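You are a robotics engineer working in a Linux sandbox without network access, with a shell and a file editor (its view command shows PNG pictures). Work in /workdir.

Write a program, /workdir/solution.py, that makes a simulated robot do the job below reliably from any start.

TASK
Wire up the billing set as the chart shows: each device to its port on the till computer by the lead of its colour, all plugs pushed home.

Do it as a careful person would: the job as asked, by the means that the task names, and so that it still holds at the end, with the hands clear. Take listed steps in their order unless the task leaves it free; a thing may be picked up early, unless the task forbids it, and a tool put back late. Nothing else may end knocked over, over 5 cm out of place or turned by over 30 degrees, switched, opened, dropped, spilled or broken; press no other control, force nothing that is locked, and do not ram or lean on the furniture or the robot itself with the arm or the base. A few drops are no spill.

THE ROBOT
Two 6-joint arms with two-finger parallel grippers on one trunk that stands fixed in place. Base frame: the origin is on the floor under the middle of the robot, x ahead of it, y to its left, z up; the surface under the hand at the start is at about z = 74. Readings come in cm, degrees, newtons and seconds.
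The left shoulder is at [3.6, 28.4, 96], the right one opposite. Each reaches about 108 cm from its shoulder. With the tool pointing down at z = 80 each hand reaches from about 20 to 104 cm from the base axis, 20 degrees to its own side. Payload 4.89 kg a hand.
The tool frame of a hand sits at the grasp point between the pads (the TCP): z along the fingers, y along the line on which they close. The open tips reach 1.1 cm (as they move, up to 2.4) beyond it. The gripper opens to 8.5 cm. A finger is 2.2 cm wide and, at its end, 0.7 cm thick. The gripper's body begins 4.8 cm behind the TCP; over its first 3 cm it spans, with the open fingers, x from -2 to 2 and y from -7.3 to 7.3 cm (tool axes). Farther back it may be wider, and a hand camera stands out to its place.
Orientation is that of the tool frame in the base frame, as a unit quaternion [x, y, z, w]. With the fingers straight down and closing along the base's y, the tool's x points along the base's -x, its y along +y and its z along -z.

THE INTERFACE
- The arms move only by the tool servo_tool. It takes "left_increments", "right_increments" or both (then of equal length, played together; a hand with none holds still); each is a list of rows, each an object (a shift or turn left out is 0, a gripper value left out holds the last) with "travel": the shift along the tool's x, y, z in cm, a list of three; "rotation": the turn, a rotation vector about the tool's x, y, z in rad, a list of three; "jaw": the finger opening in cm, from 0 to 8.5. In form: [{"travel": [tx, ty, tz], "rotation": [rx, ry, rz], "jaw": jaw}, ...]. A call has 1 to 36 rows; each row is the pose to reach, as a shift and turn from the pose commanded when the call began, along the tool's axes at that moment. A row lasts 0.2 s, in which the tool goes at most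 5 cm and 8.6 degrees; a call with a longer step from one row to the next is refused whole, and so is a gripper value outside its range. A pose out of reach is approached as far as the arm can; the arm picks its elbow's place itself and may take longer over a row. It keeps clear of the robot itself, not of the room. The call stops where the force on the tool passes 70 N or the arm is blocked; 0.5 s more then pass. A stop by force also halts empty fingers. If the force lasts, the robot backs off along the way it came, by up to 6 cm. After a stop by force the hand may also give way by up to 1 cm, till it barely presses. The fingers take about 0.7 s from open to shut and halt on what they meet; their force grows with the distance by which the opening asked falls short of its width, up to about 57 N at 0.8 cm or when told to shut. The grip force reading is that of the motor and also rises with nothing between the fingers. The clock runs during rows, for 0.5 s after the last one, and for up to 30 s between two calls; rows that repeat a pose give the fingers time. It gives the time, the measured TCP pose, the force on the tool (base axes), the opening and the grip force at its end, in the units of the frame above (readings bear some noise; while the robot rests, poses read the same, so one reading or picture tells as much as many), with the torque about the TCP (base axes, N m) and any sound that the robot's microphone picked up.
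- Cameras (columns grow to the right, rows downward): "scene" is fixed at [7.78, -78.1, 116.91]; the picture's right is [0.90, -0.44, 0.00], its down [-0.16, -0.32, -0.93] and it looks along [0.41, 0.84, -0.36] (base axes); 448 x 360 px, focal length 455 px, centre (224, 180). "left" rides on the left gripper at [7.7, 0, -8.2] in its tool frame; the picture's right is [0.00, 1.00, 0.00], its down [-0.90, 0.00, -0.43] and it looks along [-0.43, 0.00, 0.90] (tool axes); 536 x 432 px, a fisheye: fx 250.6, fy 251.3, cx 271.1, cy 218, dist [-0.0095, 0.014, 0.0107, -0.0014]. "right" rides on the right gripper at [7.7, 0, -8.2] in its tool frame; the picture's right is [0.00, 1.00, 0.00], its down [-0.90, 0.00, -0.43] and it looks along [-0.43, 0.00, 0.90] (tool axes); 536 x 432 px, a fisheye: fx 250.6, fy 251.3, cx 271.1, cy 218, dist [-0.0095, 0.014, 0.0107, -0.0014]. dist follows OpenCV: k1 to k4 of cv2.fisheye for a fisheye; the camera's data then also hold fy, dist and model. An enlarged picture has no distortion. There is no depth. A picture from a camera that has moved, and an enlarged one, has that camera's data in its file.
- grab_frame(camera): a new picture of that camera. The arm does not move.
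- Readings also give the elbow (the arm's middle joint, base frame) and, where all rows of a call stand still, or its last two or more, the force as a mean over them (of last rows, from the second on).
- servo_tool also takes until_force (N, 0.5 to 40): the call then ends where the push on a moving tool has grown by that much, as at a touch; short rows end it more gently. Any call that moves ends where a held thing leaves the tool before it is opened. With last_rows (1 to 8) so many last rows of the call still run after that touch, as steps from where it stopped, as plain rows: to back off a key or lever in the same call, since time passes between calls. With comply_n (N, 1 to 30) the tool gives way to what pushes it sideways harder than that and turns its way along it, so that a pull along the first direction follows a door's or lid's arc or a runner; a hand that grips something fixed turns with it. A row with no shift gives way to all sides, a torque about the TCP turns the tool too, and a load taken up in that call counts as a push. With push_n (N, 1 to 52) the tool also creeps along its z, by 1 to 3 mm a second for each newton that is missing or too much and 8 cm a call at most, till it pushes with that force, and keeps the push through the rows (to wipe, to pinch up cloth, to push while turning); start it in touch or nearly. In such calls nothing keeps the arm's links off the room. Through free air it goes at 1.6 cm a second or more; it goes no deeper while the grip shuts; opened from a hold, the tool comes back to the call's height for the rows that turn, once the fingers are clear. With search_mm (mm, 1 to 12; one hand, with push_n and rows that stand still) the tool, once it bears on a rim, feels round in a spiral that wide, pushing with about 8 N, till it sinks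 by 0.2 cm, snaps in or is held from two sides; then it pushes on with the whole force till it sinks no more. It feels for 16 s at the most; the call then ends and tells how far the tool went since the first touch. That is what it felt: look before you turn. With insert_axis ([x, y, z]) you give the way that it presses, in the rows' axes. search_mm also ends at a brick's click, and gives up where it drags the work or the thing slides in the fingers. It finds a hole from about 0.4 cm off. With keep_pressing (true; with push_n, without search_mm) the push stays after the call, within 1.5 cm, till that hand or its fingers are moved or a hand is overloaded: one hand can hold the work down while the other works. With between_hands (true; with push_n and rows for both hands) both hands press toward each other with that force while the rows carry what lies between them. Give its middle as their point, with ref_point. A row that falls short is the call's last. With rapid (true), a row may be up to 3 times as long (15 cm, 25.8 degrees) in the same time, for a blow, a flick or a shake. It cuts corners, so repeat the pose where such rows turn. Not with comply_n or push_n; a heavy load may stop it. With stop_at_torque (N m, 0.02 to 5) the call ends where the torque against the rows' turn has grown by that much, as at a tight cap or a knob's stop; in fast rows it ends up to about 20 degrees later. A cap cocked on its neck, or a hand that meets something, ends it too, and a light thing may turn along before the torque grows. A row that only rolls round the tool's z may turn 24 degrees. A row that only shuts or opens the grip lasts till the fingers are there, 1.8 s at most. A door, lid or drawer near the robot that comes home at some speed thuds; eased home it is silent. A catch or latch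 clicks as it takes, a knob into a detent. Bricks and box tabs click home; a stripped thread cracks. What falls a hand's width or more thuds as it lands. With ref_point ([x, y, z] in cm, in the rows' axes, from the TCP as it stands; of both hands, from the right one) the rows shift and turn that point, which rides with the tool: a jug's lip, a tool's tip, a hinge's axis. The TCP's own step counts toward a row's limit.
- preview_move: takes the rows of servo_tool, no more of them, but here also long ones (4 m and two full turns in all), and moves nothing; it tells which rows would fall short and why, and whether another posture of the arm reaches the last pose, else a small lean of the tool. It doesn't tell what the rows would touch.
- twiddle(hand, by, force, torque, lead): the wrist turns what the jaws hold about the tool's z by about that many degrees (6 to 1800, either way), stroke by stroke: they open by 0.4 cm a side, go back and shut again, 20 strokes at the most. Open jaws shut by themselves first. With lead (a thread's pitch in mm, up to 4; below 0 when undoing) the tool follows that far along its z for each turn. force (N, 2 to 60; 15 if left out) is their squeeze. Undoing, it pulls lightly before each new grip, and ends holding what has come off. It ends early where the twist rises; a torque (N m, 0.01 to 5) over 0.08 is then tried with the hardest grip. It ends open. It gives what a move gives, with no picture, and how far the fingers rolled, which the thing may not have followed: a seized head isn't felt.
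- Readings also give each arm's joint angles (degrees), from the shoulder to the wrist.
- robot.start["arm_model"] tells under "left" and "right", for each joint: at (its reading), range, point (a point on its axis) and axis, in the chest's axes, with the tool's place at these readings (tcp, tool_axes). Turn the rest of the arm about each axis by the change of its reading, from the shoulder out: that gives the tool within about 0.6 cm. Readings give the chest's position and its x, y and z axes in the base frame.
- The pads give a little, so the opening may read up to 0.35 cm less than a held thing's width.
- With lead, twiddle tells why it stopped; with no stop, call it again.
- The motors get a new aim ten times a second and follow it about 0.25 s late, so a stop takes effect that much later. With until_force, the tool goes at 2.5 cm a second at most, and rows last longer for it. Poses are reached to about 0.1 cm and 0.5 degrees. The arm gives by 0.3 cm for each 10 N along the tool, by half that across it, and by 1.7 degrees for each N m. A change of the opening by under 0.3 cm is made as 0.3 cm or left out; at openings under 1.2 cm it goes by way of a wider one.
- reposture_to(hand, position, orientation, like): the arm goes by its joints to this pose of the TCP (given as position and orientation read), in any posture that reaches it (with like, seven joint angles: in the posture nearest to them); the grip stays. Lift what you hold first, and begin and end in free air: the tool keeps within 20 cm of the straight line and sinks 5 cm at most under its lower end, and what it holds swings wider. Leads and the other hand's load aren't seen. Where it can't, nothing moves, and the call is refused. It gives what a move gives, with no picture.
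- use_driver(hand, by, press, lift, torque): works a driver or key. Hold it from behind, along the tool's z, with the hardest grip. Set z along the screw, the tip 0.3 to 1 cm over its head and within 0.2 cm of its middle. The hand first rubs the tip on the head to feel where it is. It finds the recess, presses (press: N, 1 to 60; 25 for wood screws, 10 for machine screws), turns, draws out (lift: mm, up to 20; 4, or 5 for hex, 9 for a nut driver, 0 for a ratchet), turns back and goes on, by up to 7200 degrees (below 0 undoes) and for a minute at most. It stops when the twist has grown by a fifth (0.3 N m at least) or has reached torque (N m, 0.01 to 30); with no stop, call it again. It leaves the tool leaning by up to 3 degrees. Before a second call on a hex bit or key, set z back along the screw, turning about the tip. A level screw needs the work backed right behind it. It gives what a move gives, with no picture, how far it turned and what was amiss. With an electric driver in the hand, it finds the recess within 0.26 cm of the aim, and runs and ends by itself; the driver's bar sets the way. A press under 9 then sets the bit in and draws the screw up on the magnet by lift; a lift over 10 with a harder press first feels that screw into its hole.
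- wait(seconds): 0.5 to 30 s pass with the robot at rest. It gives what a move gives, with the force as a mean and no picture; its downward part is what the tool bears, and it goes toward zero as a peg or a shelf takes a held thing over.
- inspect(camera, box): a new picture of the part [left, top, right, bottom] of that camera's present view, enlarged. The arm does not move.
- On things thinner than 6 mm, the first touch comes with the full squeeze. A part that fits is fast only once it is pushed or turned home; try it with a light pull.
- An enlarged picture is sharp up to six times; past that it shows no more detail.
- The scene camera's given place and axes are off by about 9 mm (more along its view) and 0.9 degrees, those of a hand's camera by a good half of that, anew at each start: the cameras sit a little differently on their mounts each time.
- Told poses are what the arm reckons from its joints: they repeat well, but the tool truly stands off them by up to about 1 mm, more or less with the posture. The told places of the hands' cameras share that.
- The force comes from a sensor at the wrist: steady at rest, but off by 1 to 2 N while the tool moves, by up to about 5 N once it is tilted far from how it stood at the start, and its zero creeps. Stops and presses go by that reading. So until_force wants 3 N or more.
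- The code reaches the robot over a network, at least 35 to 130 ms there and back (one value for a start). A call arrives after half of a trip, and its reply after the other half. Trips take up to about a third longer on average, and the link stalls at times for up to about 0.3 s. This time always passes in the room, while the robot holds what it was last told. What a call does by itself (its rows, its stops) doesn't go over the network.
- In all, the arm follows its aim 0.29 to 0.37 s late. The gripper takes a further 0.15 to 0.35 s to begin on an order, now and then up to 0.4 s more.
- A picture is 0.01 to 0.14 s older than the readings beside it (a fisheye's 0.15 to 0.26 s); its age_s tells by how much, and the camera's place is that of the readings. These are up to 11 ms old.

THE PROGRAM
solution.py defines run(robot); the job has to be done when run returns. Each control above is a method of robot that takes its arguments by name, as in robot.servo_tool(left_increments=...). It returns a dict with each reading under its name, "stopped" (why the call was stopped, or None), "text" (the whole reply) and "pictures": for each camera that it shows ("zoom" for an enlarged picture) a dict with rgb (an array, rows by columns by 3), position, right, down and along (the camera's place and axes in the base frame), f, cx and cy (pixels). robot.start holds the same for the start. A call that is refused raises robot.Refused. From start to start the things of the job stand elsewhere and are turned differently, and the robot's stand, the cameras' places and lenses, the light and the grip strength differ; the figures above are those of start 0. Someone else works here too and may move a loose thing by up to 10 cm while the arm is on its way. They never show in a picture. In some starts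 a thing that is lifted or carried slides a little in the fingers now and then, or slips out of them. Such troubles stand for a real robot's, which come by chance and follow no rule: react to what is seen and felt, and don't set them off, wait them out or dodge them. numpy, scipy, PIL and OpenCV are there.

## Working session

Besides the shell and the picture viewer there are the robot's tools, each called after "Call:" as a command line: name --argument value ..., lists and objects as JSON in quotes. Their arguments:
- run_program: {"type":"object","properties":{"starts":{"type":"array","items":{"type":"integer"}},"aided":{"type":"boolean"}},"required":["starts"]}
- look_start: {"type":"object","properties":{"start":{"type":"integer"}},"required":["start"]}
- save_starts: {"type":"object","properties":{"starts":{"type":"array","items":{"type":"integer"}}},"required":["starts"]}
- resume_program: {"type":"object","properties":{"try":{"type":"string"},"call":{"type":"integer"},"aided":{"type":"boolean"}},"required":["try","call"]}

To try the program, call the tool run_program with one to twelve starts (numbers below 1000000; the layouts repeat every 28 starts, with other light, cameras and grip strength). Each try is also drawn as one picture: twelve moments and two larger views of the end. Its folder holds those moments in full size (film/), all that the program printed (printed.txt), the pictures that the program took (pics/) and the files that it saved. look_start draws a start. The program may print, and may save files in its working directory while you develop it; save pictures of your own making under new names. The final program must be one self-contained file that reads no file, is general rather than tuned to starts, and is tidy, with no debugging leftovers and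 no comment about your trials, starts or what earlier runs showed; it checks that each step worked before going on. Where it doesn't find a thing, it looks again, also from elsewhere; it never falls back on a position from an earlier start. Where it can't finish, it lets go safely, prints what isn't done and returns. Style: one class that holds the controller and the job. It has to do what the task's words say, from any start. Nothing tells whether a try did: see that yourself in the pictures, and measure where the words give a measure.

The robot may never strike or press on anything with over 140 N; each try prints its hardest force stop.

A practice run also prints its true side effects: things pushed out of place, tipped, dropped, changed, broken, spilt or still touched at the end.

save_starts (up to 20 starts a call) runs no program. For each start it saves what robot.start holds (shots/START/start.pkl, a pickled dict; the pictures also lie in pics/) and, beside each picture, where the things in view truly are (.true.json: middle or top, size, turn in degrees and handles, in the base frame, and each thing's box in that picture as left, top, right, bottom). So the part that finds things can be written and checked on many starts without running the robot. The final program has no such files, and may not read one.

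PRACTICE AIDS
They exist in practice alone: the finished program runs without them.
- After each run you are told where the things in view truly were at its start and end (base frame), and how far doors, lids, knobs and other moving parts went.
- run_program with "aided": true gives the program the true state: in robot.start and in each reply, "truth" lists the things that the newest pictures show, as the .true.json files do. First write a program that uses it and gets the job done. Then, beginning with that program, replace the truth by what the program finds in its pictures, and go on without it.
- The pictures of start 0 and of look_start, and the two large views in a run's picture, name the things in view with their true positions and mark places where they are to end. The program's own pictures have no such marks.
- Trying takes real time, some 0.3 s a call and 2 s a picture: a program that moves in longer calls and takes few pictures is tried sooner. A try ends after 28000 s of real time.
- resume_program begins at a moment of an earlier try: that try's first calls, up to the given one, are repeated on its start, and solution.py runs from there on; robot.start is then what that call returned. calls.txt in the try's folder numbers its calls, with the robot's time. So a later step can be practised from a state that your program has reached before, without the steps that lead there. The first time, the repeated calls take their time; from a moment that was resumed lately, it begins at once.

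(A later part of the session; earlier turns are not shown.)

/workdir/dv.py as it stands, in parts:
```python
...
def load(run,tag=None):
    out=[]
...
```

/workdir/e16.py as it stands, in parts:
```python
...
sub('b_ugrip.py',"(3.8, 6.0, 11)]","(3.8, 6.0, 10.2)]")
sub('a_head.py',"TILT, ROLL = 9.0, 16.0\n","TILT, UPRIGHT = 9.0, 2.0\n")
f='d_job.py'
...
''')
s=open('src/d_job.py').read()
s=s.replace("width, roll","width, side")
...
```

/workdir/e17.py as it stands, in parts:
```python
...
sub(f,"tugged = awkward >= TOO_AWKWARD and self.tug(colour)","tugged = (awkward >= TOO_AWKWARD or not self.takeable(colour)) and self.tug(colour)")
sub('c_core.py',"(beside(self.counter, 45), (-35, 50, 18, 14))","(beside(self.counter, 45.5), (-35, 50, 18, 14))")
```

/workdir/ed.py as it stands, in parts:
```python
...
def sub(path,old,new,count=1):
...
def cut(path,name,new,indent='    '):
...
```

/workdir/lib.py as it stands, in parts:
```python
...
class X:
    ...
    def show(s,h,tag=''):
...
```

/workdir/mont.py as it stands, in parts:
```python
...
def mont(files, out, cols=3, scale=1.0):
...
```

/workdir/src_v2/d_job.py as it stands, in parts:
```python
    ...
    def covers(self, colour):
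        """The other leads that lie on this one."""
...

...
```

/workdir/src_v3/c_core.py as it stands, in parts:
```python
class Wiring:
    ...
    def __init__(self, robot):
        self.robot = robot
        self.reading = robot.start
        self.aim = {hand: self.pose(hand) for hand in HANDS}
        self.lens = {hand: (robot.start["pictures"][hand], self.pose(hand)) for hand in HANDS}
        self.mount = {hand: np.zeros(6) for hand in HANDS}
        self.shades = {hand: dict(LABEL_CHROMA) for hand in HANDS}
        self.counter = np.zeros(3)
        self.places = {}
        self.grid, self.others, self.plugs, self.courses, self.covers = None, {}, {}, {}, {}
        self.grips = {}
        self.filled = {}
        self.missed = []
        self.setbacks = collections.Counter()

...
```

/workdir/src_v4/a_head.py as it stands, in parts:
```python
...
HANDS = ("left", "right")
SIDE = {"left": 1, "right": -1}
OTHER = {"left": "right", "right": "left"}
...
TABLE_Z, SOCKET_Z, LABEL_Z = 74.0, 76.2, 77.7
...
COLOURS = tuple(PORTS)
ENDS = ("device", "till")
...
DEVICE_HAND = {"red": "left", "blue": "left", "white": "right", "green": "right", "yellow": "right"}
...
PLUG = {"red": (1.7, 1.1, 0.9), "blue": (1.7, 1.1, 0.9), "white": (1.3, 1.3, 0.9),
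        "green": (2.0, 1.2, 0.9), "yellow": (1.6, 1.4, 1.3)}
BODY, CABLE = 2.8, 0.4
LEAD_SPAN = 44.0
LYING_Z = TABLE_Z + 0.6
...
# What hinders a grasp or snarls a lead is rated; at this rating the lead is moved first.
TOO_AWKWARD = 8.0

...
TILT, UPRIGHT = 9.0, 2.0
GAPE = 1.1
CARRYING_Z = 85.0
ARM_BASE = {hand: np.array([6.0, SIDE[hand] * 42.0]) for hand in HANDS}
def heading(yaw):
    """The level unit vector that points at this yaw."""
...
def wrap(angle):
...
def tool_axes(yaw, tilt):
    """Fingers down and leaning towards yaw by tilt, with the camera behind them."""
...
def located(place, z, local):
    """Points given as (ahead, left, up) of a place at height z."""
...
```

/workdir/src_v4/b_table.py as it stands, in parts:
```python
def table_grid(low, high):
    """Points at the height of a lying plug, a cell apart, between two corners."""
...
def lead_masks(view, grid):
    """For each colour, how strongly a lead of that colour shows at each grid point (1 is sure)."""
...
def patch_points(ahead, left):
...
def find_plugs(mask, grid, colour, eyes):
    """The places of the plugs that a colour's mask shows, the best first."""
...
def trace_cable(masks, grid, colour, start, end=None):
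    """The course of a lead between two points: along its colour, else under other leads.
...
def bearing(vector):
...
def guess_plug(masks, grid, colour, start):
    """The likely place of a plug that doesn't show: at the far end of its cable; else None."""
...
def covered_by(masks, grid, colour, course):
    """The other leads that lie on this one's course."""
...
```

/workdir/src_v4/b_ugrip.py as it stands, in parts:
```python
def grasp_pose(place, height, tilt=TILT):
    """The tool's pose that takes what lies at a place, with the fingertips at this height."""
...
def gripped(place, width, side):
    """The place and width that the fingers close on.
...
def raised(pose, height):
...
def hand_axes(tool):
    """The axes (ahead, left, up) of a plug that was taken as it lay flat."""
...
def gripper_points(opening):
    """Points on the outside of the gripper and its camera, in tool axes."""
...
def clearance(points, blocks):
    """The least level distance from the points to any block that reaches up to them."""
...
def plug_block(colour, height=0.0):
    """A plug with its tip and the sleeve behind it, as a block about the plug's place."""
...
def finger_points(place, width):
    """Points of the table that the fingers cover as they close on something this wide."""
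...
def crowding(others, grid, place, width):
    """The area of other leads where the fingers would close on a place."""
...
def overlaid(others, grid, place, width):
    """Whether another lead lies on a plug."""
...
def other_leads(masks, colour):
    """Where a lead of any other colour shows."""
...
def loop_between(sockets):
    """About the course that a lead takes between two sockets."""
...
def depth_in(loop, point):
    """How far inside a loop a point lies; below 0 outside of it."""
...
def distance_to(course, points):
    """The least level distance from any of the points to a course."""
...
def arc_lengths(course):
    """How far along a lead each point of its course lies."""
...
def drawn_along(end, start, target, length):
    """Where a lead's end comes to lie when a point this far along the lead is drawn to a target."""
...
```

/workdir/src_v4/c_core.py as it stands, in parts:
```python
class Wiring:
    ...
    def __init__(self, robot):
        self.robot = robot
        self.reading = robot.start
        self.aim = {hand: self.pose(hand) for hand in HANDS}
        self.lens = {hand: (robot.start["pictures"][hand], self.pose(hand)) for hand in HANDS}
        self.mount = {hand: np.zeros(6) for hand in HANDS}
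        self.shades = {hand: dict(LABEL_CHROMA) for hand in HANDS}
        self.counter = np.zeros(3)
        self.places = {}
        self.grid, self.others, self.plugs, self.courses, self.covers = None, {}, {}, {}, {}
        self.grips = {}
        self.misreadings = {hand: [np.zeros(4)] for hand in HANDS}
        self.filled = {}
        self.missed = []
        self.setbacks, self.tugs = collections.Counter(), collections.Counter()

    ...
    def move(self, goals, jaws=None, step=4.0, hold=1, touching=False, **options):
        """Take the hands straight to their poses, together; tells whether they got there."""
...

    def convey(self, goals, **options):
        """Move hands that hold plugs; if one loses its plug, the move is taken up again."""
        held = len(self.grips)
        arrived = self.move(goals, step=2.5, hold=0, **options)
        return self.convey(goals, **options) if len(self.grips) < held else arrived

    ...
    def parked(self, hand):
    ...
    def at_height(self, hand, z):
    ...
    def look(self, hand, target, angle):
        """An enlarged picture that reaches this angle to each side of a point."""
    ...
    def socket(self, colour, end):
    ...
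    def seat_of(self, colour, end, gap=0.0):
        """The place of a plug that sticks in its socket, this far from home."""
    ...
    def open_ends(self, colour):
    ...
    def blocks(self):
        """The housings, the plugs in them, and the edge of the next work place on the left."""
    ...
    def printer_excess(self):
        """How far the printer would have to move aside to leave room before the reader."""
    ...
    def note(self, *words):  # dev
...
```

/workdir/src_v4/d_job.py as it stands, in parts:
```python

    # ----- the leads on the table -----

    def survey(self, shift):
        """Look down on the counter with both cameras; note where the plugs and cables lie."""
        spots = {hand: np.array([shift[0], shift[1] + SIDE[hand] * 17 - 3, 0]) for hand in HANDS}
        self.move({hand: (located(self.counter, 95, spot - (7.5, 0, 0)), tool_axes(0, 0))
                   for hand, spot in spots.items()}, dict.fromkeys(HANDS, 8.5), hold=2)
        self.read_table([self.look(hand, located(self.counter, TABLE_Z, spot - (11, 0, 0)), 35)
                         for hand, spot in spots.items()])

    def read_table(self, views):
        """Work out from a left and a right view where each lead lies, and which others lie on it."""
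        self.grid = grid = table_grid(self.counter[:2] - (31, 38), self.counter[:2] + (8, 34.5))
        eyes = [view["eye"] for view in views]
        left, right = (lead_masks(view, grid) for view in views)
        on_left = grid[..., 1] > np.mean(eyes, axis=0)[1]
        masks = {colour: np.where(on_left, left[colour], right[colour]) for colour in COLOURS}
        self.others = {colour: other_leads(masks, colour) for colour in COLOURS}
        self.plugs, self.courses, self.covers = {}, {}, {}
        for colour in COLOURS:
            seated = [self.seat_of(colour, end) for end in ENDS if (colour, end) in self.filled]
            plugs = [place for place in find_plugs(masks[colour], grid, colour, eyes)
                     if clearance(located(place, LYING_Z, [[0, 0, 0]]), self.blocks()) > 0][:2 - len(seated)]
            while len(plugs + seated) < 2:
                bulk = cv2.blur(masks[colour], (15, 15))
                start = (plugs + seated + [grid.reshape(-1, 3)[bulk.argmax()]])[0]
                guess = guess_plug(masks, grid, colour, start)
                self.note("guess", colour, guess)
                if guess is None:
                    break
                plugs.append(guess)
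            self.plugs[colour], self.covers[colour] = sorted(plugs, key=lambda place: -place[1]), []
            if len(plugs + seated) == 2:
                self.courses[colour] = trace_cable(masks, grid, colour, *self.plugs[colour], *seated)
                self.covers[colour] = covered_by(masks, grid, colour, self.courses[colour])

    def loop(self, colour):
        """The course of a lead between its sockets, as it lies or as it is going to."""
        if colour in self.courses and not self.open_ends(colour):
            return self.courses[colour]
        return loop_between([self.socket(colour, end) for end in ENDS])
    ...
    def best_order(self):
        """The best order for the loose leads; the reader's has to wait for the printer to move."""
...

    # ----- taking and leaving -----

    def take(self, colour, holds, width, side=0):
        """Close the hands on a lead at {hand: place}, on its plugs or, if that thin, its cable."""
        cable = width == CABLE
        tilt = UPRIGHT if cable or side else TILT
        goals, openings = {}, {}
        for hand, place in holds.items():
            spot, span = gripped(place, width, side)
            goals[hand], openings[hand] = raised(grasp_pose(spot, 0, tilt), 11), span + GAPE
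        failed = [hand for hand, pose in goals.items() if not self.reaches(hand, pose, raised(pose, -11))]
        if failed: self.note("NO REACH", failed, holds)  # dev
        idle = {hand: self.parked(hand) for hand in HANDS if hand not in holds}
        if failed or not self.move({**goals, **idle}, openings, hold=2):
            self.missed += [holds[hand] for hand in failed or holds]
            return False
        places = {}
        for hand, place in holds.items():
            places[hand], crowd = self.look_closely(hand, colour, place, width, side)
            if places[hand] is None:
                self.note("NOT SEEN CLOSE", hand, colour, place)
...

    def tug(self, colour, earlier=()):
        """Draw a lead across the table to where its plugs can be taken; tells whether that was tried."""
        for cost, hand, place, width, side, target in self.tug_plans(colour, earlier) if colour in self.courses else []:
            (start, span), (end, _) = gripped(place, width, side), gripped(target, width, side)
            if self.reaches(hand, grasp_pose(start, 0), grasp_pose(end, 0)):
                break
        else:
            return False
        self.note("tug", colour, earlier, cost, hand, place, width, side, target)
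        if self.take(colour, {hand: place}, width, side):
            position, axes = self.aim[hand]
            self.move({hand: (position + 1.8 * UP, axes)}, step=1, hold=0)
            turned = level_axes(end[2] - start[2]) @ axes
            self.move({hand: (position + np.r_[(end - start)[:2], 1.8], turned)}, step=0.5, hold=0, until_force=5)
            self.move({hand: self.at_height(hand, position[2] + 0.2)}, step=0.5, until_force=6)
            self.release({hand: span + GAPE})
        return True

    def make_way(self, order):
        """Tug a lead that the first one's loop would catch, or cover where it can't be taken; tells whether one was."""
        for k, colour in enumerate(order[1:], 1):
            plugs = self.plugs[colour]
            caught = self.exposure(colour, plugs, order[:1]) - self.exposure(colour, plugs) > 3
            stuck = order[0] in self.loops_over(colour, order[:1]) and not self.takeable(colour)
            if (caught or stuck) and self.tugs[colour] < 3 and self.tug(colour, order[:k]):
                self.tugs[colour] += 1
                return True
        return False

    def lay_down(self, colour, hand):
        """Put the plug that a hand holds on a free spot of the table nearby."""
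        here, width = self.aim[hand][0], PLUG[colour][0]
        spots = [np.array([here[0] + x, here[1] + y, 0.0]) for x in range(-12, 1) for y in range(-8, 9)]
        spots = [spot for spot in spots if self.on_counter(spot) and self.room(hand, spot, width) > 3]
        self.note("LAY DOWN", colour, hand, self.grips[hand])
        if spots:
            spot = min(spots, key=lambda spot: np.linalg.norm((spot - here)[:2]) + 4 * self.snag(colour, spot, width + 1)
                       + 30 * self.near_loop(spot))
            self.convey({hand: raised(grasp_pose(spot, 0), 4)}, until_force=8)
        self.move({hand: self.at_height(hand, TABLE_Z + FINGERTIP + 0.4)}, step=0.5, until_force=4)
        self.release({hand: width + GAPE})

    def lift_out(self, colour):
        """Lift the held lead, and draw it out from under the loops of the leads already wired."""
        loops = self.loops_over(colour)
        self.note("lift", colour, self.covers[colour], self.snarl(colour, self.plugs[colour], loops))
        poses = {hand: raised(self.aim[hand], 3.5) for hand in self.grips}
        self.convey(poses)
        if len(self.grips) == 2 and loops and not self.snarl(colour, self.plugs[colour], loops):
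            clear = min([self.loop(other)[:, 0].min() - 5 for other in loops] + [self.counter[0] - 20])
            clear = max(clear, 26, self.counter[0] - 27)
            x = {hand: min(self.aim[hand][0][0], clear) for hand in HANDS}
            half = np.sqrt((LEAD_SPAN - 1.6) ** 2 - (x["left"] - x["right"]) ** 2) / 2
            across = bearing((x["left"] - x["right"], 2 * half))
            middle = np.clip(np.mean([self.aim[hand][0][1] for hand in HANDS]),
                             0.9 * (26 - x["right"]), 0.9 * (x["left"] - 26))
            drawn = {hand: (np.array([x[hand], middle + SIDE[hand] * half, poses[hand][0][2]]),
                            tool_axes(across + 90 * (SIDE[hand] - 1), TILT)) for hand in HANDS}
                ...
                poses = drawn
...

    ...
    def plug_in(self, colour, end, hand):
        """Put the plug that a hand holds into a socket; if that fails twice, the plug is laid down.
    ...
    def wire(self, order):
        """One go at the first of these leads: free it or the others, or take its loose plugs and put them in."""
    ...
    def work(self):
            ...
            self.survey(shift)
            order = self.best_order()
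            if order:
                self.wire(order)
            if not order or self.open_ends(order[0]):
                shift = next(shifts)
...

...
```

```bash
cd /workdir && diff src_v3/d_job.py src_v4/d_job.py | grep '^<' | head -150
```

```text
<     def loops_over(self, colour):
<         """The wired leads that lie on this one."""
<         return [other for other in self.covers[colour] if not self.open_ends(other)]
<     def can_take(self, hand, place, width, margin=0.0):
<         """Whether the housings and the arm's own base leave room to take something at a place."""
<         position, axes = grasp_pose(place, 0.35)
<         return (28.5 + 2 * margin < np.linalg.norm(wrist) < 85
<                 and abs(wrap(place[2]) - bearing(wrist)) < 160 and abs(wrap(place[2])) < 175
<                 and clearance(position + gripper_points(width + GAPE) @ axes.T, self.blocks()) > 0.4 + margin)
<     def snag(self, colour, place, width):
<         overlaid = area_under(self.others[colour], self.grid, place, (-1.0, 1.0), width / 2 - 0.15) > 0.25
<         barred = clearance(finger_points(place, width), plugs) < 0.05 or (width == CABLE and crowd > 0.1)
<         return TOO_AWKWARD * (1.5 * barred + overlaid + missed) + min(crowd, 1.5)
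<         return bool(loops) + detour / 10 + TOO_AWKWARD * (np.ptp(sockets) + detour > LEAD_SPAN - 2)
<     def grasps(self, colour, plugs, margin=0.0):
<         """How awkward it is to wire a lead with these loose plugs, and which hand takes which."""
<             return sum(self.snag(colour, plug, width) + 1.5 * TOO_AWKWARD * (not self.can_take(hand, plug, width, margin))
<         return cost(best) + self.snarl(colour, plugs, self.loops_over(colour)), best
<     def order_cost(self, order):
<         cost = 0.0
<         for k, colour in enumerate(order):
<             plugs, course = self.plugs[colour], self.courses.get(colour, [])
<             loops = [other for other in order[:k] if any(depth_in(self.loop(other), point) > 0 for point in course[::20])]
<             cost += (self.snarl(colour, plugs, self.loops_over(colour) + loops)
<                      + 2 * sum(abs(depth_in(self.loop(other), plug)) < 2 for other in order[:k] for plug in plugs)
<                      + 3 * len(set(self.covers[colour]) & set(order[k:]))
<                      + k * (0.03 * (plugs[0][0] + plugs[-1][0] - 2 * self.counter[0]) + 2 * (len(self.open_ends(colour)) == 1)))
<         return cost
<     def next_lead(self):
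<         """The lead to begin with in the best order; the reader's has to wait for the printer to move."""
<         first = {colour: min(self.grasps(colour, self.plugs[colour])[0], TOO_AWKWARD) / 6 + self.setbacks[colour]
<         best = min(orders, key=lambda order: first[order[0]] + self.order_cost(order), default=[None])
<         self.note("order", "".join(str(c)[0] for c in best), best[0] and self.order_cost(best), {c[0]: v for c, v in first.items()}, {c[0]: "".join(o[0] for o in v) for c, v in self.covers.items() if v})  # dev
<         return best[0]
<     def tug_plans(self, colour):
<         """Ways to draw a lead to where its plugs are free, the best first.
<         Each is its cost, the hand, the place and width of what that takes, and the place to draw it to.
<         arc = np.r_[0, np.cumsum(np.linalg.norm(np.diff(course, axis=0), axis=1))]
<         arc *= min(1, (LEAD_SPAN + 1) / max(arc[-1], 1))
<         holds = [(plug, PLUG[colour][0], length) for plug, length in zip(plugs, (0, arc[-1]))]
<         for k in np.searchsorted(arc, np.arange(6, arc[-1] - 7, 2.5)):
<             yaw = bearing(course[k - 6] - course[k + 6])
<             holds += [(np.array([*course[k, :2], wrap(yaw + turn)]), CABLE, arc[k]) for turn in (0, 180)]
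<         plans = []
<         for (place, width, length), hand in itertools.product(holds, HANDS):
<             effort = (self.snag(colour, place, width) + 2 * (width == CABLE) + abs(place[2]) / 60
<                       + max(-SIDE[hand] * place[1], 0) / 5)
<             if effort >= TOO_AWKWARD or not self.can_take(hand, place, width):
<                 continue
<             best = min(plans, key=lambda plan: plan[0], default=[np.inf])[0] + 2
<                 if cost > best or not self.on_counter(target):
<                     continue
<                     target[2] = bearing(target - course[0 if length else -1])
<                 ends = [drawn_along(end, place, target, part)
<                         for end, part in zip([*plugs, course[-1]], (length, arc[-1] - length))]
<                 cost += max(arc[-1] - np.linalg.norm((ends[0] - ends[1])[:2]), 0) * len(plugs) ** 2 / 10
<                 taut = len(plugs) == 1 and (ends.pop() != course[-1]).any()
<                 if cost > best or taut or not all(map(self.on_counter, ends)) or not self.can_take(hand, target, width, 0.5):
<                     continue
<                 cost += self.grasps(colour, ends, 1.2)[0] + sum(self.snag(colour, end, PLUG[colour][0] + 1) for end in ends) / 3
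<                 if cost < best:
<                     best = cost
<                     plans.append((cost, hand, place, width, target))
<     def take(self, colour, holds, width):
<         tilt = 2.0 if cable else TILT
<         goals = {hand: raised(grasp_pose(place, 0, tilt), 11) for hand, place in holds.items()}
<         if failed or not self.move({**goals, **idle}, dict.fromkeys(holds, width + GAPE), hold=2):
<             places[hand], crowd = self.look_closely(hand, colour, place, width)
<             goals[hand] = grasp_pose(places[hand], 0.08 if cable else 0.6 if crowd > 0.1 else 0.33, tilt)
<             failed = [hand for hand in goals if abs(self.width(hand) - width) > (0.25 if cable else 0.14)]
<             self.release(dict.fromkeys(goals, width + GAPE))
<         elif not cable:
<                 self.note_grip(hand, place, TABLE_Z + PLUG[colour][1] / 2)
<     def look_closely(self, hand, colour, place, width):
<                     and self.can_take(hand, seen, width, -0.3)):
<                 return seen, crowding(other_leads(masks, colour), grid, seen, width)
<     def note_grip(self, hand, place, z):
<         """Remember where in the hand a plug sits that lay level at a place and height."""
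<         self.grips[hand] = np.r_[(located(place, z, [0, 0, 0]) - position) @ hand_axes(axes) * (1, 0, 1), 0]
<     def tug(self, colour):
<         for cost, hand, place, width, target in self.tug_plans(colour) if colour in self.courses else []:
<             if self.reaches(hand, grasp_pose(place, 0), grasp_pose(target, 0)):
<         self.note("tug", colour, cost, hand, place, width, target)
<         if self.take(colour, {hand: place}, width):
<             turned = level_axes(target[2] - place[2]) @ axes
<             self.move({hand: (position + np.r_[(target - place)[:2], 1.8], turned)}, step=0.5, hold=0, until_force=5)
<             self.release({hand: width + GAPE})
<         spots = [spot for spot in spots if self.on_counter(spot) and self.can_take(hand, spot, width, 3)]
<             spot = min(spots, key=lambda spot: np.linalg.norm((spot - here)[:2]) + 4 * self.snag(colour, spot, width + 1))
<         self.convey({hand: raised(self.aim[hand], 3.5) for hand in self.grips})
<             self.convey({hand: (np.array([x[hand], middle + SIDE[hand] * half, self.aim[hand][0][2]]),
<                                 tool_axes(across + 90 * (SIDE[hand] - 1), TILT)) for hand in HANDS},
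<                         until_force=5)
<             self.convey({hand: (np.array([min(self.aim[hand][0][0], front), self.aim[hand][0][1], CARRYING_Z]),
<                                 self.aim[hand][1]) for hand in self.grips})
<     def sight(self, colour, end, hand, gap, reach):
<         pose = plugging_pose(socket, self.grips[hand], gap)
<         if not self.move({hand: pose}, step=0.5, hold=2, until_force=12) or hand not in self.grips:
<         _, _, rise, pitch = slide = fit_grip(view, self.grips[hand], colour) - self.grips[hand]
<         slid = abs(rise + (BODY / 2 + PLUG[colour][2]) * np.radians(pitch)) > 0.17 or abs(pitch) > 4
<         if score < 0.6 or label != colour or slid: self.note("rim", colour, end, score, label, (place - socket)[:2], slide[2:])  # dev
<         self.grips[hand] = self.grips[hand] + slide * slid
<         while moved and load < 28 and gap > -12 and not snapped and hand in self.grips:
<     def seat(self, colour, end, hand, gap):
<         """Push a plug home and let go of it. One that neither snaps nor comes free is left to be checked."""
<         snapped = self.push(colour, end, hand, gap)
<         if not snapped and hand in self.grips and self.sight(colour, end, hand, 1.5, 1.2):
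<             return False
<         self.filled[colour, end] = snapped
<         self.leave(colour, end, hand)
<         return True
<         """Put the plug that a hand holds into a socket; if that fails, the plug is laid down."""
<         self.present(colour, end, hand)
<         for _ in range(2):
<             if hand not in self.grips:
<                 return
<             if self.sight(colour, end, hand, 3.5, 1.5) and self.sight(colour, end, hand, 1.3, 0.5):
<                 _, _, up, pitch = self.grips[hand]
<                 if -3.0 < up < -1.3 and -22 < pitch < 16:
<                     self.seat(colour, end, hand, PLUG[colour][2] + 0.5)
<                 break
<             if hand not in self.grips or not self.find_again(hand, colour, end) or hand not in self.grips:
<             self.present(colour, end, hand)
<         self.note_grip(hand, place, SOCKET_Z)
<     def wire(self, colour):
<         """One go at a lead: free it, or take its loose plugs and put them in."""
<         if awkward >= TOO_AWKWARD and self.tug(colour):
<         width = PLUG[colour][0]
<         if all(self.can_take(hand, plug, width) for hand, plug in holds.items()) and self.take(colour, holds, width):
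<         hand, best = DEVICE_HAND[colour], (0, 0)
<             place = find_labels(view, socket, (1.5, 1.5), {colour: 0}, self.shades[hand], turns=(0,))[1]
<             score, gap = plug_gap(view, np.r_[place[:2], socket[2]], colour)
<             self.note("check" if misfit < 0.08 and score > 0.3 and gap < 0.3 else "CHECK", colour, end, place - socket, misfit, score, gap)
<             if misfit < 0.08:
<                 if score > 0.25 and gap < (0.4 if self.filled[colour, end] else 0.1):
<                     self.filled[colour, end] = True
<                     return True
<                 self.set_socket(colour, end, np.r_[place[:2], socket[2]])
<                 best = max(best, (score, gap))
<         if best[0] <= 0.25:
<             del self.filled[colour, end]
<         elif self.take_seated(colour, end, hand, best[1]) and not self.seat(colour, end, hand, best[1]):
<             del self.filled[colour, end]
<             self.lay_down(colour, hand)
<             colour = self.next_lead()
<             if colour:
<                 self.wire(colour)
<             if not colour or self.open_ends(colour):
<                 self.setbacks[colour] += 1
```

```bash
cd /workdir && cat > lays.py <<'E'
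import pickle,sys,cv2
from mont import mont
D=pickle.load(open('layouts.pkl','rb'))
ns=[int(x) for x in sys.argv[1].split(',')]
mont([D[n][1] for n in ns],'view/a.png',int(sys.argv[2]),float(sys.argv[3]))
E
python3 lays.py 2,4,5,6,8,10,11,13,14,15,17,18,19,22,23,24 4 .62
```

```text
(no output)
```

View /workdir/view/a.png

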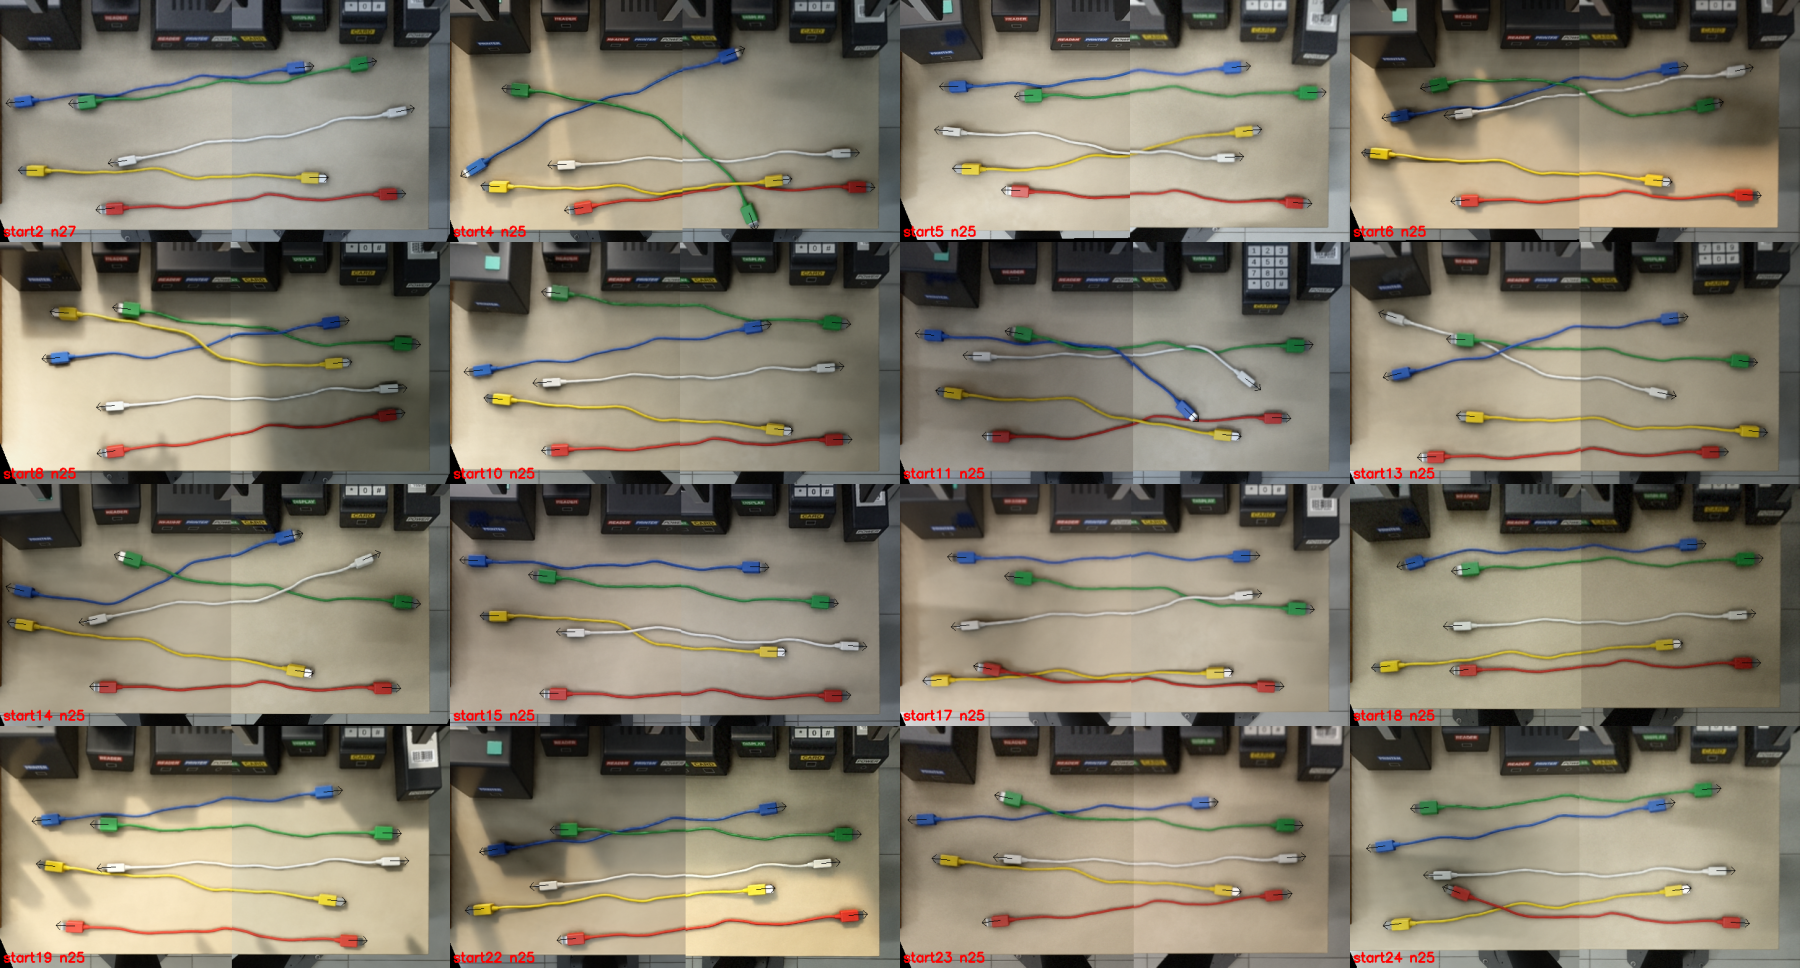

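```bash
cd /workdir && cat ed.py && cat > /tmp/e.py <<'E'
import sys; sys.path.insert(0,'/workdir')
from ed import *
s=open('src/d_job.py').read()
a=s.index("    # ----- the leads on the table -----"); b=s.index("    # ----- taking and leaving -----")
new='''    # ----- the leads on the table -----

    def look_down(self, spots):
        """Views of the table from above, from {hand: (ahead, left)} of the middle of the counter."""
        self.convey({hand: (located(self.counter, 95, (ahead - 7.5, left, 0)), tool_axes(0, 0))
                     for hand, (ahead, left) in spots.items()}, jaws=dict.fromkeys(spots, 8.5), step=4, hold=2)
        return [self.look(hand, located(self.counter, TABLE_Z, (ahead - 11, left, 0)), 35)
                for hand, (ahead, left) in spots.items()]

    def survey(self, shift):
        """Look down on the counter with both cameras."""
        self.read_table(self.look_down({hand: (shift[0], shift[1] + SIDE[hand] * 17 - 3) for hand in HANDS}))

    def read_table(self, views):
        """Work out from a left and a right view where each lead lies, and which others lie on it."""
        self.grid = grid = table_grid(self.counter[:2] - (31, 38), self.counter[:2] + (8, 34.5))
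        eyes = [view["eye"] for view in views]
        left, right = (lead_masks(view, grid) for view in views)
        on_left = grid[..., 1] > np.mean(eyes, axis=0)[1]
        masks = {colour: np.where(on_left, left[colour], right[colour]) for colour in COLOURS}
        self.note_plugs(masks, eyes)
        self.courses, self.covers = {}, dict.fromkeys(COLOURS, ())
        for colour, plugs in self.plugs.items():
            seated = [self.seat_of(colour, end) for end in ENDS if (colour, end) in self.filled]
            while len(plugs + seated) < 2:
                bulk = cv2.blur(masks[colour], (15, 15))
                start = (plugs + seated + [grid.reshape(-1, 3)[bulk.argmax()]])[0]
                guess = guess_plug(masks, grid, colour, start)
                self.note("guess", colour, guess)
                if guess is None:
                    break
                plugs.append(guess)
            plugs.sort(key=lambda place: -place[1])
            if len(plugs + seated) == 2:
                self.courses[colour] = trace_cable(masks, grid, colour, *plugs, *seated)
                self.covers[colour] = covered_by(masks, grid, colour, self.courses[colour])

    def note_plugs(self, masks, eyes):
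        """Note the loose plugs that these masks of the leads show."""
        self.masks = masks
        for colour in COLOURS:
            self.others[colour] = other_leads(masks, colour)
            self.plugs[colour] = [
                place for place in find_plugs(masks[colour], self.grid, colour, eyes)
                if clearance(located(place, LYING_Z, [[0, 0, 0]]), self.blocks()) > 0][:len(self.open_ends(colour))]

    def look_for(self, colour, hand, expected):
        """Where the loose plug lies of the lead that the other hand holds.

        If it doesn't show, the place where it was expected is given, and noted as one to avoid.
        """
        side = SIDE[hand]
        left = side * max(side * expected[1], side * self.aim[OTHER[hand]][0][1] + HANDS_APART)
        view, = self.look_down({hand: (0, left - self.counter[1])})
        masks, seen = lead_masks(view, self.grid), abs(self.grid[..., 1] - left) < 18
        self.note_plugs({other: np.where(seen, masks[other], self.masks[other] * (other != colour))
                         for other in COLOURS}, [view["eye"]])
        self.note("look for", colour, hand, self.plugs[colour], expected)
        if not self.plugs[colour]:
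            self.missed.append(expected)
        return (self.plugs[colour] + [expected])[0]

    def loop(self, colour):
        """The course of a lead between its sockets, as it lies or as it is going to."""
        if colour in self.courses and not self.open_ends(colour):
            return self.courses[colour]
        return loop_between([self.socket(colour, end) for end in ENDS])

    def wired(self):
        return [colour for colour in COLOURS if colour in self.places and not self.open_ends(colour)]

    def loops_over(self, colour):
        """The wired leads that lie on this one."""
        return [other for other in self.covers[colour] if other in self.wired()]

    def near_loop(self, place, loops, margin=0.0):
        """Whether the fingers might catch one of these leads' loops at a place."""
        axis = located(place, 0, patch_points((-0.3, 0.6, 1.5), [0]))
        return any(distance_to(self.loop(other), axis) < 1.6 + margin for other in loops)

    def on_counter(self, place):
        return -25 < place[0] - self.counter[0] < 0 and -30 < place[1] - self.counter[1] < 31

    # ----- planning -----

    def room(self, hand, place, width, side=0):
        """How much the housings and the arm's own base leave to spare for taking something at a place."""
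        place, width = gripped(place, width, side)
        position, axes = grasp_pose(place, 0.35, UPRIGHT if side else TILT)
        wrist = (position - 27 * axes[:, 2])[:2] - ARM_BASE[hand]
        if np.linalg.norm(wrist) > 85 or abs(wrap(place[2]) - bearing(wrist)) > 160 or abs(wrap(place[2])) > 175:
            return -5.0
        return min((np.linalg.norm(wrist) - 28.5) / 2,
                   clearance(position + gripper_points(width + GAPE) @ axes.T, self.blocks()) - 0.4)

    def snag(self, colour, place, width, side=0, margin=0.0):
        """How much the other leads hinder a grasp at a place, and whether one has failed there."""
        plugs = [(plug, plug_block(other)) for other, places in self.plugs.items() for plug in places
                 if other != colour or np.linalg.norm((plug - place)[:2]) > 1.5]
        crowd = crowding(self.others[colour], self.grid, place, width + margin)
        buried = overlaid(self.others[colour], self.grid, place, width + margin)
        missed = any(np.linalg.norm((place - other)[:2]) < 1.5 + margin for other in self.missed)
        barred = (clearance(finger_points(*gripped(place, width, side)), plugs) < 0.05 + margin
                  or (width == CABLE and crowd > 0.1))
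        return TOO_AWKWARD * (barred + buried + missed + self.near_loop(place, self.wired(), margin)) + min(crowd, 1.5)

    def hindrance(self, colour, hand, plug, margin=0.0):
        """How much hinders a hand in taking a plug, with this much room to spare."""
        lack = margin - self.room(hand, plug, PLUG[colour][0])
        return (self.snag(colour, plug, PLUG[colour][0], 0, margin) + (lack > 0) * (TOO_AWKWARD + min(lack, 4))
                + max(-SIDE[hand] * plug[1], 0) / 15)

    def prospect(self, colour, hand, plug):
        """The hindrance at a place that a plug has yet to be drawn to, and may miss a little."""
        return 0.85 * self.hindrance(colour, hand, plug) + 0.15 * self.hindrance(colour, hand, plug, 1.2)

    def snarl(self, colour, plugs, loops):
        """How badly a lead with these loose plugs would be caught, once wired, on the loops over it.

        It can be drawn out from under them, unless a plug lies within one.
        """
        if len(plugs) == 2 and not any(depth_in(self.loop(other), plug) > 0 for other in loops for plug in plugs):
            return 0.0
        sockets = [self.socket(colour, end)[1] for end in ENDS]
        ends = [plug[1] for plug in plugs] + [self.socket(colour, end)[1] for end in ENDS if (colour, end) in self.filled]
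        strands = [self.socket(other, end)[1] for other in loops for end in ENDS]
        detour = 2 * (np.ptp(sockets + [y for y in strands if min(ends) - 2 < y < max(ends) + 2]) - np.ptp(sockets))
        return len(loops) + detour / 10 + TOO_AWKWARD * (np.ptp(sockets) + detour > TAUT)

    def haul_plan(self, colour, hand, holds, here):
        """Where a hand that has taken one of the plugs {hand: place} had best go from here, for the other to be free.

        Gives the cost, the hand's place and height (None if it is to stay), and where the other plug lies then.
        """
        other, loops = OTHER[hand], self.loops_over(colour)
        plug = holds[other]
        lifts_loop = self.near_loop(holds[hand], loops, 10)
        best = (np.inf, None, None, plug)
        if SIDE[hand] * (here[1] - plug[1]) > HANDS_APART:
            best = (self.hindrance(colour, other, plug) + self.snarl(colour, [holds[hand], plug], loops), None, None, plug)
        for depth, out, height in itertools.product(range(8, 27, 3), range(16, 38, 3), (5, 12, 17, 21, 24, 27, 30)):
            spot = located(self.counter, 0, (-depth, SIDE[hand] * out, 0))
            far = drawn_along(drawn_along(plug, here, spot, TAUT), spot, spot, np.sqrt(TAUT ** 2 - height ** 2))
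            spot[2] = bearing(spot - far)
            cost = (0.5 + np.linalg.norm((spot - here)[:2]) / 15 + np.linalg.norm((far - plug)[:2]) / 6
                    + height / (6 if lifts_loop else 40))
            if cost < best[0] and SIDE[hand] * (spot[1] - far[1]) > HANDS_APART + 1 and self.room(hand, spot, 2) > 0.5:
                cost += self.prospect(colour, other, far) + self.snarl(colour, [holds[hand], far], loops)
                best = min(best, (cost, spot, height, far), key=lambda plan: plan[0])
        return best

    def grasps(self, colour):
        """How awkward it is to get a lead's loose plugs in hand, which hand takes which, and which hands begin."""
        plugs, options = self.plugs[colour], []
        snarl = self.snarl(colour, plugs, self.loops_over(colour))
        if plugs[0][1] - plugs[-1][1] > HANDS_APART:
            holds = dict(zip(HANDS, plugs))
            options.append((sum(self.hindrance(colour, *hold) for hold in holds.items()) + snarl, holds, HANDS))
        for hand, order in itertools.product(HANDS, itertools.permutations(plugs)):
            holds, cost = dict(zip((hand, OTHER[hand]), order)), self.hindrance(colour, hand, order[0])
            if len(plugs) == 1:
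                cost += snarl + 2 * (self.end_for(colour, hand) == "device" and hand != DEVICE_HAND[colour])
            elif cost < min([option[0] for option in options] + [TOO_AWKWARD]):
                cost += 1 + min(self.haul_plan(colour, hand, holds, order[0])[0], TOO_AWKWARD)
            else:
                cost += TOO_AWKWARD
            options.append((cost, holds, (hand,)))
        return min(options, key=lambda option: option[0])

    def end_for(self, colour, hand):
        """The end of a lead that this hand is to plug in."""
        return self.open_ends(colour)[0 if hand == DEVICE_HAND[colour] else -1]

    def order_cost(self, order):
        """How awkward it is to wire the leads in this order, as each one's loop falls on the later ones.

        A lead should come early if it lies on others or far back, and at once if it is half wired.
        """
        cost = 0.0
        for k, colour in enumerate(order):
            plugs = self.plugs[colour]
            points = self.courses[colour][::20] if colour in self.courses else plugs
            loops = self.loops_over(colour) + [
                other for other in order[:k] if max(depth_in(self.loop(other), point) for point in points) > 0]
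            depth = self.counter[0] - np.mean(plugs, axis=0)[0]
            cost += (min(self.snarl(colour, plugs, loops), 5)
                     + 2 * sum(self.near_loop(plug, order[:k], 0.8) for plug in plugs)
                     + 6 * len(set(self.covers[colour]) & set(order[k:]))
                     + k * (8 * (len(self.open_ends(colour)) == 1) - 0.06 * depth))
        return cost

    def next_lead(self):
        """The lead to begin with in the best order; the reader's has to wait for the printer to move."""
        ready = [colour for colour in COLOURS if self.plugs[colour] and colour in self.places]
        waiting = self.printer_excess() > 0.8
        first = {colour: min(self.grasps(colour)[0], TOO_AWKWARD) / 10 + 2.5 * self.setbacks[colour]
                 for colour in ready if not (waiting and colour == "red")}
        orders = [order for order in itertools.permutations(ready) if order and order[0] in first
                  and not (waiting and "red" in order and "blue" in order[order.index("red"):])]
        best = min(orders, key=lambda order: first[order[0]] + self.order_cost(order), default=[None])
        self.note("order", "".join(str(c)[0] for c in best), {c[0]: v for c, v in first.items()}, {c[0]: "".join(o[0] for o in v) for c, v in self.covers.items() if v})  # dev
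        return best[0]

    def tug_holds(self, colour):
        """How a hand could take a lead: the effort, the hand, the place, width and side, and how far along it is."""
        course = self.courses[colour]
        arc = arc_lengths(course)
        holds = [(plug, PLUG[colour][0], side, length)
                 for plug, length in zip(self.plugs[colour], (0, arc[-1])) for side in (0, 1, -1)]
        for k in np.searchsorted(arc, np.arange(6, arc[-1] - 7, 2.5)):
            yaw = bearing(course[k - 6] - course[k + 6])
            holds += [(np.array([*course[k, :2], wrap(yaw + turn)]), CABLE, 0, arc[k]) for turn in (0, 180)]
        for (place, width, side, length), hand in itertools.product(holds, HANDS):
            effort = (self.snag(colour, place, width, side) + 2 * (width == CABLE) + 2.5 * abs(side)
                      + abs(wrap(place[2] - 90 * side)) / 60 + max(-SIDE[hand] * place[1], 0) / 5)
            if effort < TOO_AWKWARD and self.room(hand, place, width, side) > 0:
                yield effort, hand, place, width, side, length

    def awkwardness(self, colour, plugs, rate):
        """How awkwardly a lead lies with these loose plugs; one free plug is enough to haul the other by."""
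        best, *rest = sorted(min(rate(colour, hand, plug) for hand in HANDS) for plug in plugs)
        return best + sum(rest) / 4 + self.snarl(colour, plugs, self.loops_over(colour)) / len(plugs)

    def tug_result(self, colour, place, target, length):
        """How awkward a lead is left, and how much disorder is made, by drawing it from a place to a target.

        The place lies this far along the lead.
        """
        course, plugs = self.courses[colour], self.plugs[colour]
        whole, path = arc_lengths(course)[-1], np.linspace(place, target, 20)[3:]
        ends = [drawn_along(end, place, target, part)
                for end, part in zip([*plugs, course[-1]], (length, whole - length))]
        slack = max(whole - np.linalg.norm((ends[0] - ends[1])[:2]), 0)
        taut = len(plugs) == 1 and (ends.pop() != course[-1]).any()
        moved = [end for end, plug in zip(ends, plugs) if (end != plug).any()]
        if (taut or not all(map(self.on_counter, moved))
                or any(distance_to(self.loop(other), path) < 1.8 for other in self.wired())):
            return np.inf, np.inf
        crossed = sum(distance_to(self.courses[other], path) < 0.8 for other in self.courses if other != colour)
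        return self.awkwardness(colour, ends, self.prospect), crossed + slack * (len(plugs) - 1) / 5

    def tug_plans(self, colour):
        """Ways to draw a lead a short way to where its plugs are freer, the best first.

        Each is its cost, the hand, the place, width and side of what that takes, and the place to draw it to.
        """
        plans, wanted = [], self.awkwardness(colour, self.plugs[colour], self.hindrance) - 3
        for effort, hand, place, width, side, length in sorted(self.tug_holds(colour), key=lambda hold: hold[0]):
            least = min([plan[0] + 2 for plan in plans], default=np.inf)
            for distance, way in itertools.product((3, 5, 7, 10, 14, 19), range(0, 360, 20)):
                target, cost = place + distance * heading(way), effort + distance / 3
                if width != CABLE:
                    target[2] = bearing(target - self.courses[colour][0 if length else -1])
                if cost < least and self.on_counter(target) and self.room(hand, target, width, side) > 0.3:
                    result, trouble = self.tug_result(colour, place, target, length)
                    if result < wanted and cost + result + trouble < least:
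                        least = cost + result + trouble
                        plans.append((least, hand, place, width, side, target))
        return sorted(plans, key=lambda plan: plan[0])

'''
open('src/d_job.py','w').write(s[:a]+new+s[b:])
sub('d_job.py',"idle = {hand: self.parked(hand) for hand in HANDS if hand not in holds}","idle = {hand: self.parked(hand) for hand in HANDS if hand not in holds and hand not in self.grips}")
cut('d_job.py','make_way','''    def haul(self, hand, spot, height):
        """Draw a lead along by the plug in a hand, to a spot and up to a height there; then give it slack."""
        self.convey({OTHER[hand]: self.parked(OTHER[hand])}, step=4)
        pose = grasp_pose(spot, 0)
        for lift in (5, height):
            if not self.convey({hand: raised(pose, lift)}, until_force=5):
                break
        self.convey({hand: self.at_height(hand, max(self.aim[hand][0][2] - 10, pose[0][2] + 4))})

    def fetch(self, colour, holds):
        """With one of a lead's plugs {hand: place} in hand, haul the other free and take it; tells whether it did."""
        hand, = self.grips
        other = OTHER[hand]
        self.convey({hand: self.at_height(hand, max(self.aim[hand][0][2], LOW_Z)), other: self.at_height(other, 95)})
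        for _ in range(6):
            holds[other] = self.look_for(colour, other, holds[other])
            if hand not in self.grips:
                break
            cost, spot, height, holds[other] = self.haul_plan(colour, hand, holds, self.aim[hand][0])
            self.note("haul", colour, hand, cost, spot, height, holds[other])
            if spot is not None:
                self.haul(hand, spot, height)
            elif cost >= TOO_AWKWARD:
                break
            elif self.take(colour, {other: holds[other]}, PLUG[colour][0]):
                return True
        return False

    def pick_up(self, colour, holds, first):
        """Take a lead's loose plugs {hand: place}, with these hands first, and lift it.

        A plug that slips out is fetched again. If the second plug can't be had, the first is laid
        down; only after several such setbacks is it kept, to be plugged in by itself.
        """
        if self.take(colour, {hand: holds[hand] for hand in first}, PLUG[colour][0]):
            for _ in range(3):
                complete = len(self.grips) in (0, len(holds)) or self.fetch(colour, holds)
                if not complete and self.grips and self.setbacks[colour] < 2:
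                    self.lay_down(colour, *self.grips)
                if self.grips:
                    self.lift_out(colour, list(holds.values()))
                if not complete or len(self.grips) in (0, len(holds)):
                    break
''')
sub('d_job.py','def tug(self, colour, earlier=()):','def tug(self, colour):')
sub('d_job.py','self.tug_plans(colour, earlier) if','self.tug_plans(colour) if')
sub('d_job.py','self.note("tug", colour, earlier, cost','self.note("tug", colour, cost')
sub('d_job.py','''        here, width = self.aim[hand][0], PLUG[colour][0]
        spots = [np.array([here[0] + x, here[1] + y, 0.0]) for x in range(-12, 1) for y in range(-8, 9)]''','''        here, width = self.aim[hand][0], PLUG[colour][0]
        yaw = bearing(hand_axes(self.aim[hand][1])[:, 0])
        spots = [np.array([here[0] + x, here[1] + y, yaw]) for x in range(-12, 5) for y in range(-10, 11)]''')
sub('d_job.py','''np.linalg.norm((spot - here)[:2]) + 4 * self.snag(colour, spot, width + 1)
                       + 30 * self.near_loop(spot))''','''np.linalg.norm((spot - here)[:2]) + 4 * self.snag(colour, spot, width, 0, 1))''')
sub('d_job.py','''    def lift_out(self, colour):
        """Lift the held lead, and draw it out from under the loops of the leads already wired."""
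        loops = self.loops_over(colour)
        self.note("lift", colour, self.covers[colour], self.snarl(colour, self.plugs[colour], loops))
        poses = {hand: raised(self.aim[hand], 3.5) for hand in self.grips}
        self.convey(poses)
        if len(self.grips) == 2 and loops and not self.snarl(colour, self.plugs[colour], loops):''','''    def lift_out(self, colour, plugs):
        """Lift the lead that was taken at these places, and draw it out from under the loops of those wired."""
        loops = [other for other in self.loops_over(colour)
                 if distance_to(self.loop(other), np.linspace(plugs[0], plugs[-1], 40)) < 1.5]
        self.note("lift", colour, self.covers[colour], self.snarl(colour, plugs, loops))
        poses = {hand: self.at_height(hand, max(self.aim[hand][0][2], LOW_Z)) for hand in self.grips}
        self.convey(poses)
        if len(self.grips) == 2 and loops and not self.snarl(colour, plugs, loops):''')
sub('d_job.py','(LEAD_SPAN - 1.6) ** 2','TAUT ** 2')
sub('d_job.py','middle + SIDE[hand] * half, poses[hand][0][2]]),','middle + SIDE[hand] * half, LOW_Z]),')
cut('d_job.py','wire','''    def wire(self, colour):
        """One go at a lead: free it, or take its loose plugs and put them in."""
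        awkward, holds, first = self.grasps(colour)
        self.note("plan", colour, awkward, first)
        if awkward >= TOO_AWKWARD and self.tug(colour):
            self.setbacks[colour] += 0.3
            return
        if all(self.room(hand, holds[hand], PLUG[colour][0]) > 0 for hand in first):
            self.pick_up(colour, holds, first)
        for hand in (DEVICE_HAND[colour], OTHER[DEVICE_HAND[colour]]):
            if hand in self.grips:
                self.plug_in(colour, self.end_for(colour, hand), hand)
        if self.open_ends(colour):
            self.setbacks[colour] += 1
''')
sub('d_job.py','''            order = self.best_order()
            if order:
                self.wire(order)
            if not order or self.open_ends(order[0]):''','''            colour = self.next_lead()
            if colour:
                self.wire(colour)
            if not colour or self.open_ends(colour):''')
sub('c_core.py','''    def convey(self, goals, **options):
        """Move hands that hold plugs; if one loses its plug, the move is taken up again."""
        held = len(self.grips)
        arrived = self.move(goals, step=2.5, hold=0, **options)''','''    def convey(self, goals, **options):
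        """Move while plugs may be held; if a hand loses its plug, the move is taken up again."""
        held = len(self.grips)
        arrived = self.move(goals, **{"step": 2.5, "hold": 0, **options})''')
sub('c_core.py','self.grid, self.others, self.plugs, self.courses, self.covers = None, {}, {}, {}, {}','self.grid, self.masks, self.others = None, {}, {}\n        self.plugs, self.courses, self.covers = {}, {}, {}')
sub('c_core.py','self.setbacks, self.tugs = collections.Counter(), collections.Counter()','self.setbacks = collections.Counter()')
sub('a_head.py','LEAD_SPAN = 44.0','LEAD_SPAN, TAUT = 44.0, 42.4')
sub('a_head.py','TOO_AWKWARD = 8.0','TOO_AWKWARD = 20.0')
sub('a_head.py','CARRYING_Z = 85.0','LOW_Z, CARRYING_Z = 80.3, 85.0\nHANDS_APART = 28.0')
E
python3 /tmp/e.py && ./mk.sh && python3 -c "import solution" && cat dv.py && python3 - <<'E'
import pickle
D=pickle.load(open('/workdir/layouts.pkl','rb'))
print(D[0][0].keys())
E
```

```text
import re
def sub(path,old,new,count=1):
    path='src/'+path; s=open(path).read(); assert s.count(old)>=1,(path,old); open(path,'w').write(s.replace(old,new) if count==0 else s.replace(old,new,count))
def cut(path,name,new,indent='    '):
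    path='src/'+path; s=open(path).read()
    m=re.search(rf'^{indent}def {name}\(.*?(?=^\n*{indent}(def |class |# -----)|\Z)',s,re.S|re.M); assert m,name
    open(path,'w').write(s[:m.start()]+new+s[m.end():])
import glob,pickle,re,sys,time,json
exec(''.join(open(f).read() for f in sorted(glob.glob('/workdir/src/[ab]_*.py'))))
from mont import mont
np.set_printoptions(precision=2,suppress=True,linewidth=220)
def load(run,tag=None):
    out=[]
    for m,f in zip(pickle.load(open(run+'/views.pkl','rb')),sorted(glob.glob(run+'/pics/*_zoom.png'),key=lambda f:int(f.split('/')[-1].split('_')[0]))):
        if tag and m['tag'] not in tag.split(): continue
        m['rgb']=cv2.imread(f)[...,::-1].astype(np.float32); m['run']=run
        out.append(m)
    return out
def runs(*pats):
    return sorted(sum((glob.glob(f'/workdir/runs/{p}') for p in pats),[]),key=lambda r:(r.split('/')[-1][:3],int(r.split('start')[-1])))
def bgr(v): return np.ascontiguousarray(np.clip(v['rgb'],0,255).astype(np.uint8)[...,::-1])
def up(im): return np.ascontiguousarray(im[::-1,::-1])
def segs(im,v,S,col=(0,255,255)):
    for a,b in project(v,S): cv2.line(im,tuple((a*16).astype(int)),tuple((b*16).astype(int)),col,1,cv2.LINE_AA,4)
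    return im
def start_truth(run):
    s=int(run.split('start')[-1])%28
    return [t for t in json.load(open(f'/workdir/shots/{s}/pics/000_scene.true.json'))['things'] if t['name'].endswith('plug')]
def tops(r,scale=.9,cols=2,out='view/a.png',sel=None):
    V=load(r,'survey'); ims=[]
    for k,(a,b) in enumerate(zip(V[::2],V[1::2])):
        if sel and k not in sel: continue
        t=a['counter']; G=table_grid(t[:2]-[31,38],t[:2]+[8,36])
        im=np.where((G[...,1]>t[1]-3+(a.get('shift') or (0,0))[1])[...,None],*[sample(v['rgb'],project(v,G)) for v in(a,b)])
        im=up(np.nan_to_num(im).astype(np.uint8)[...,::-1]); cv2.putText(im,f"{r.split('_')[-1]} n{a['n']}",(5,380),0,.7,(0,0,255),2); ims.append(im)
    if out: mont(ims,out,cols,scale)
    return ims
dict_keys(['places', 'counter', 'filled', 'missed', 'setbacks', 'out', 'V', 'grid', 'others', 'plugs', 'courses', 'covers'])
```

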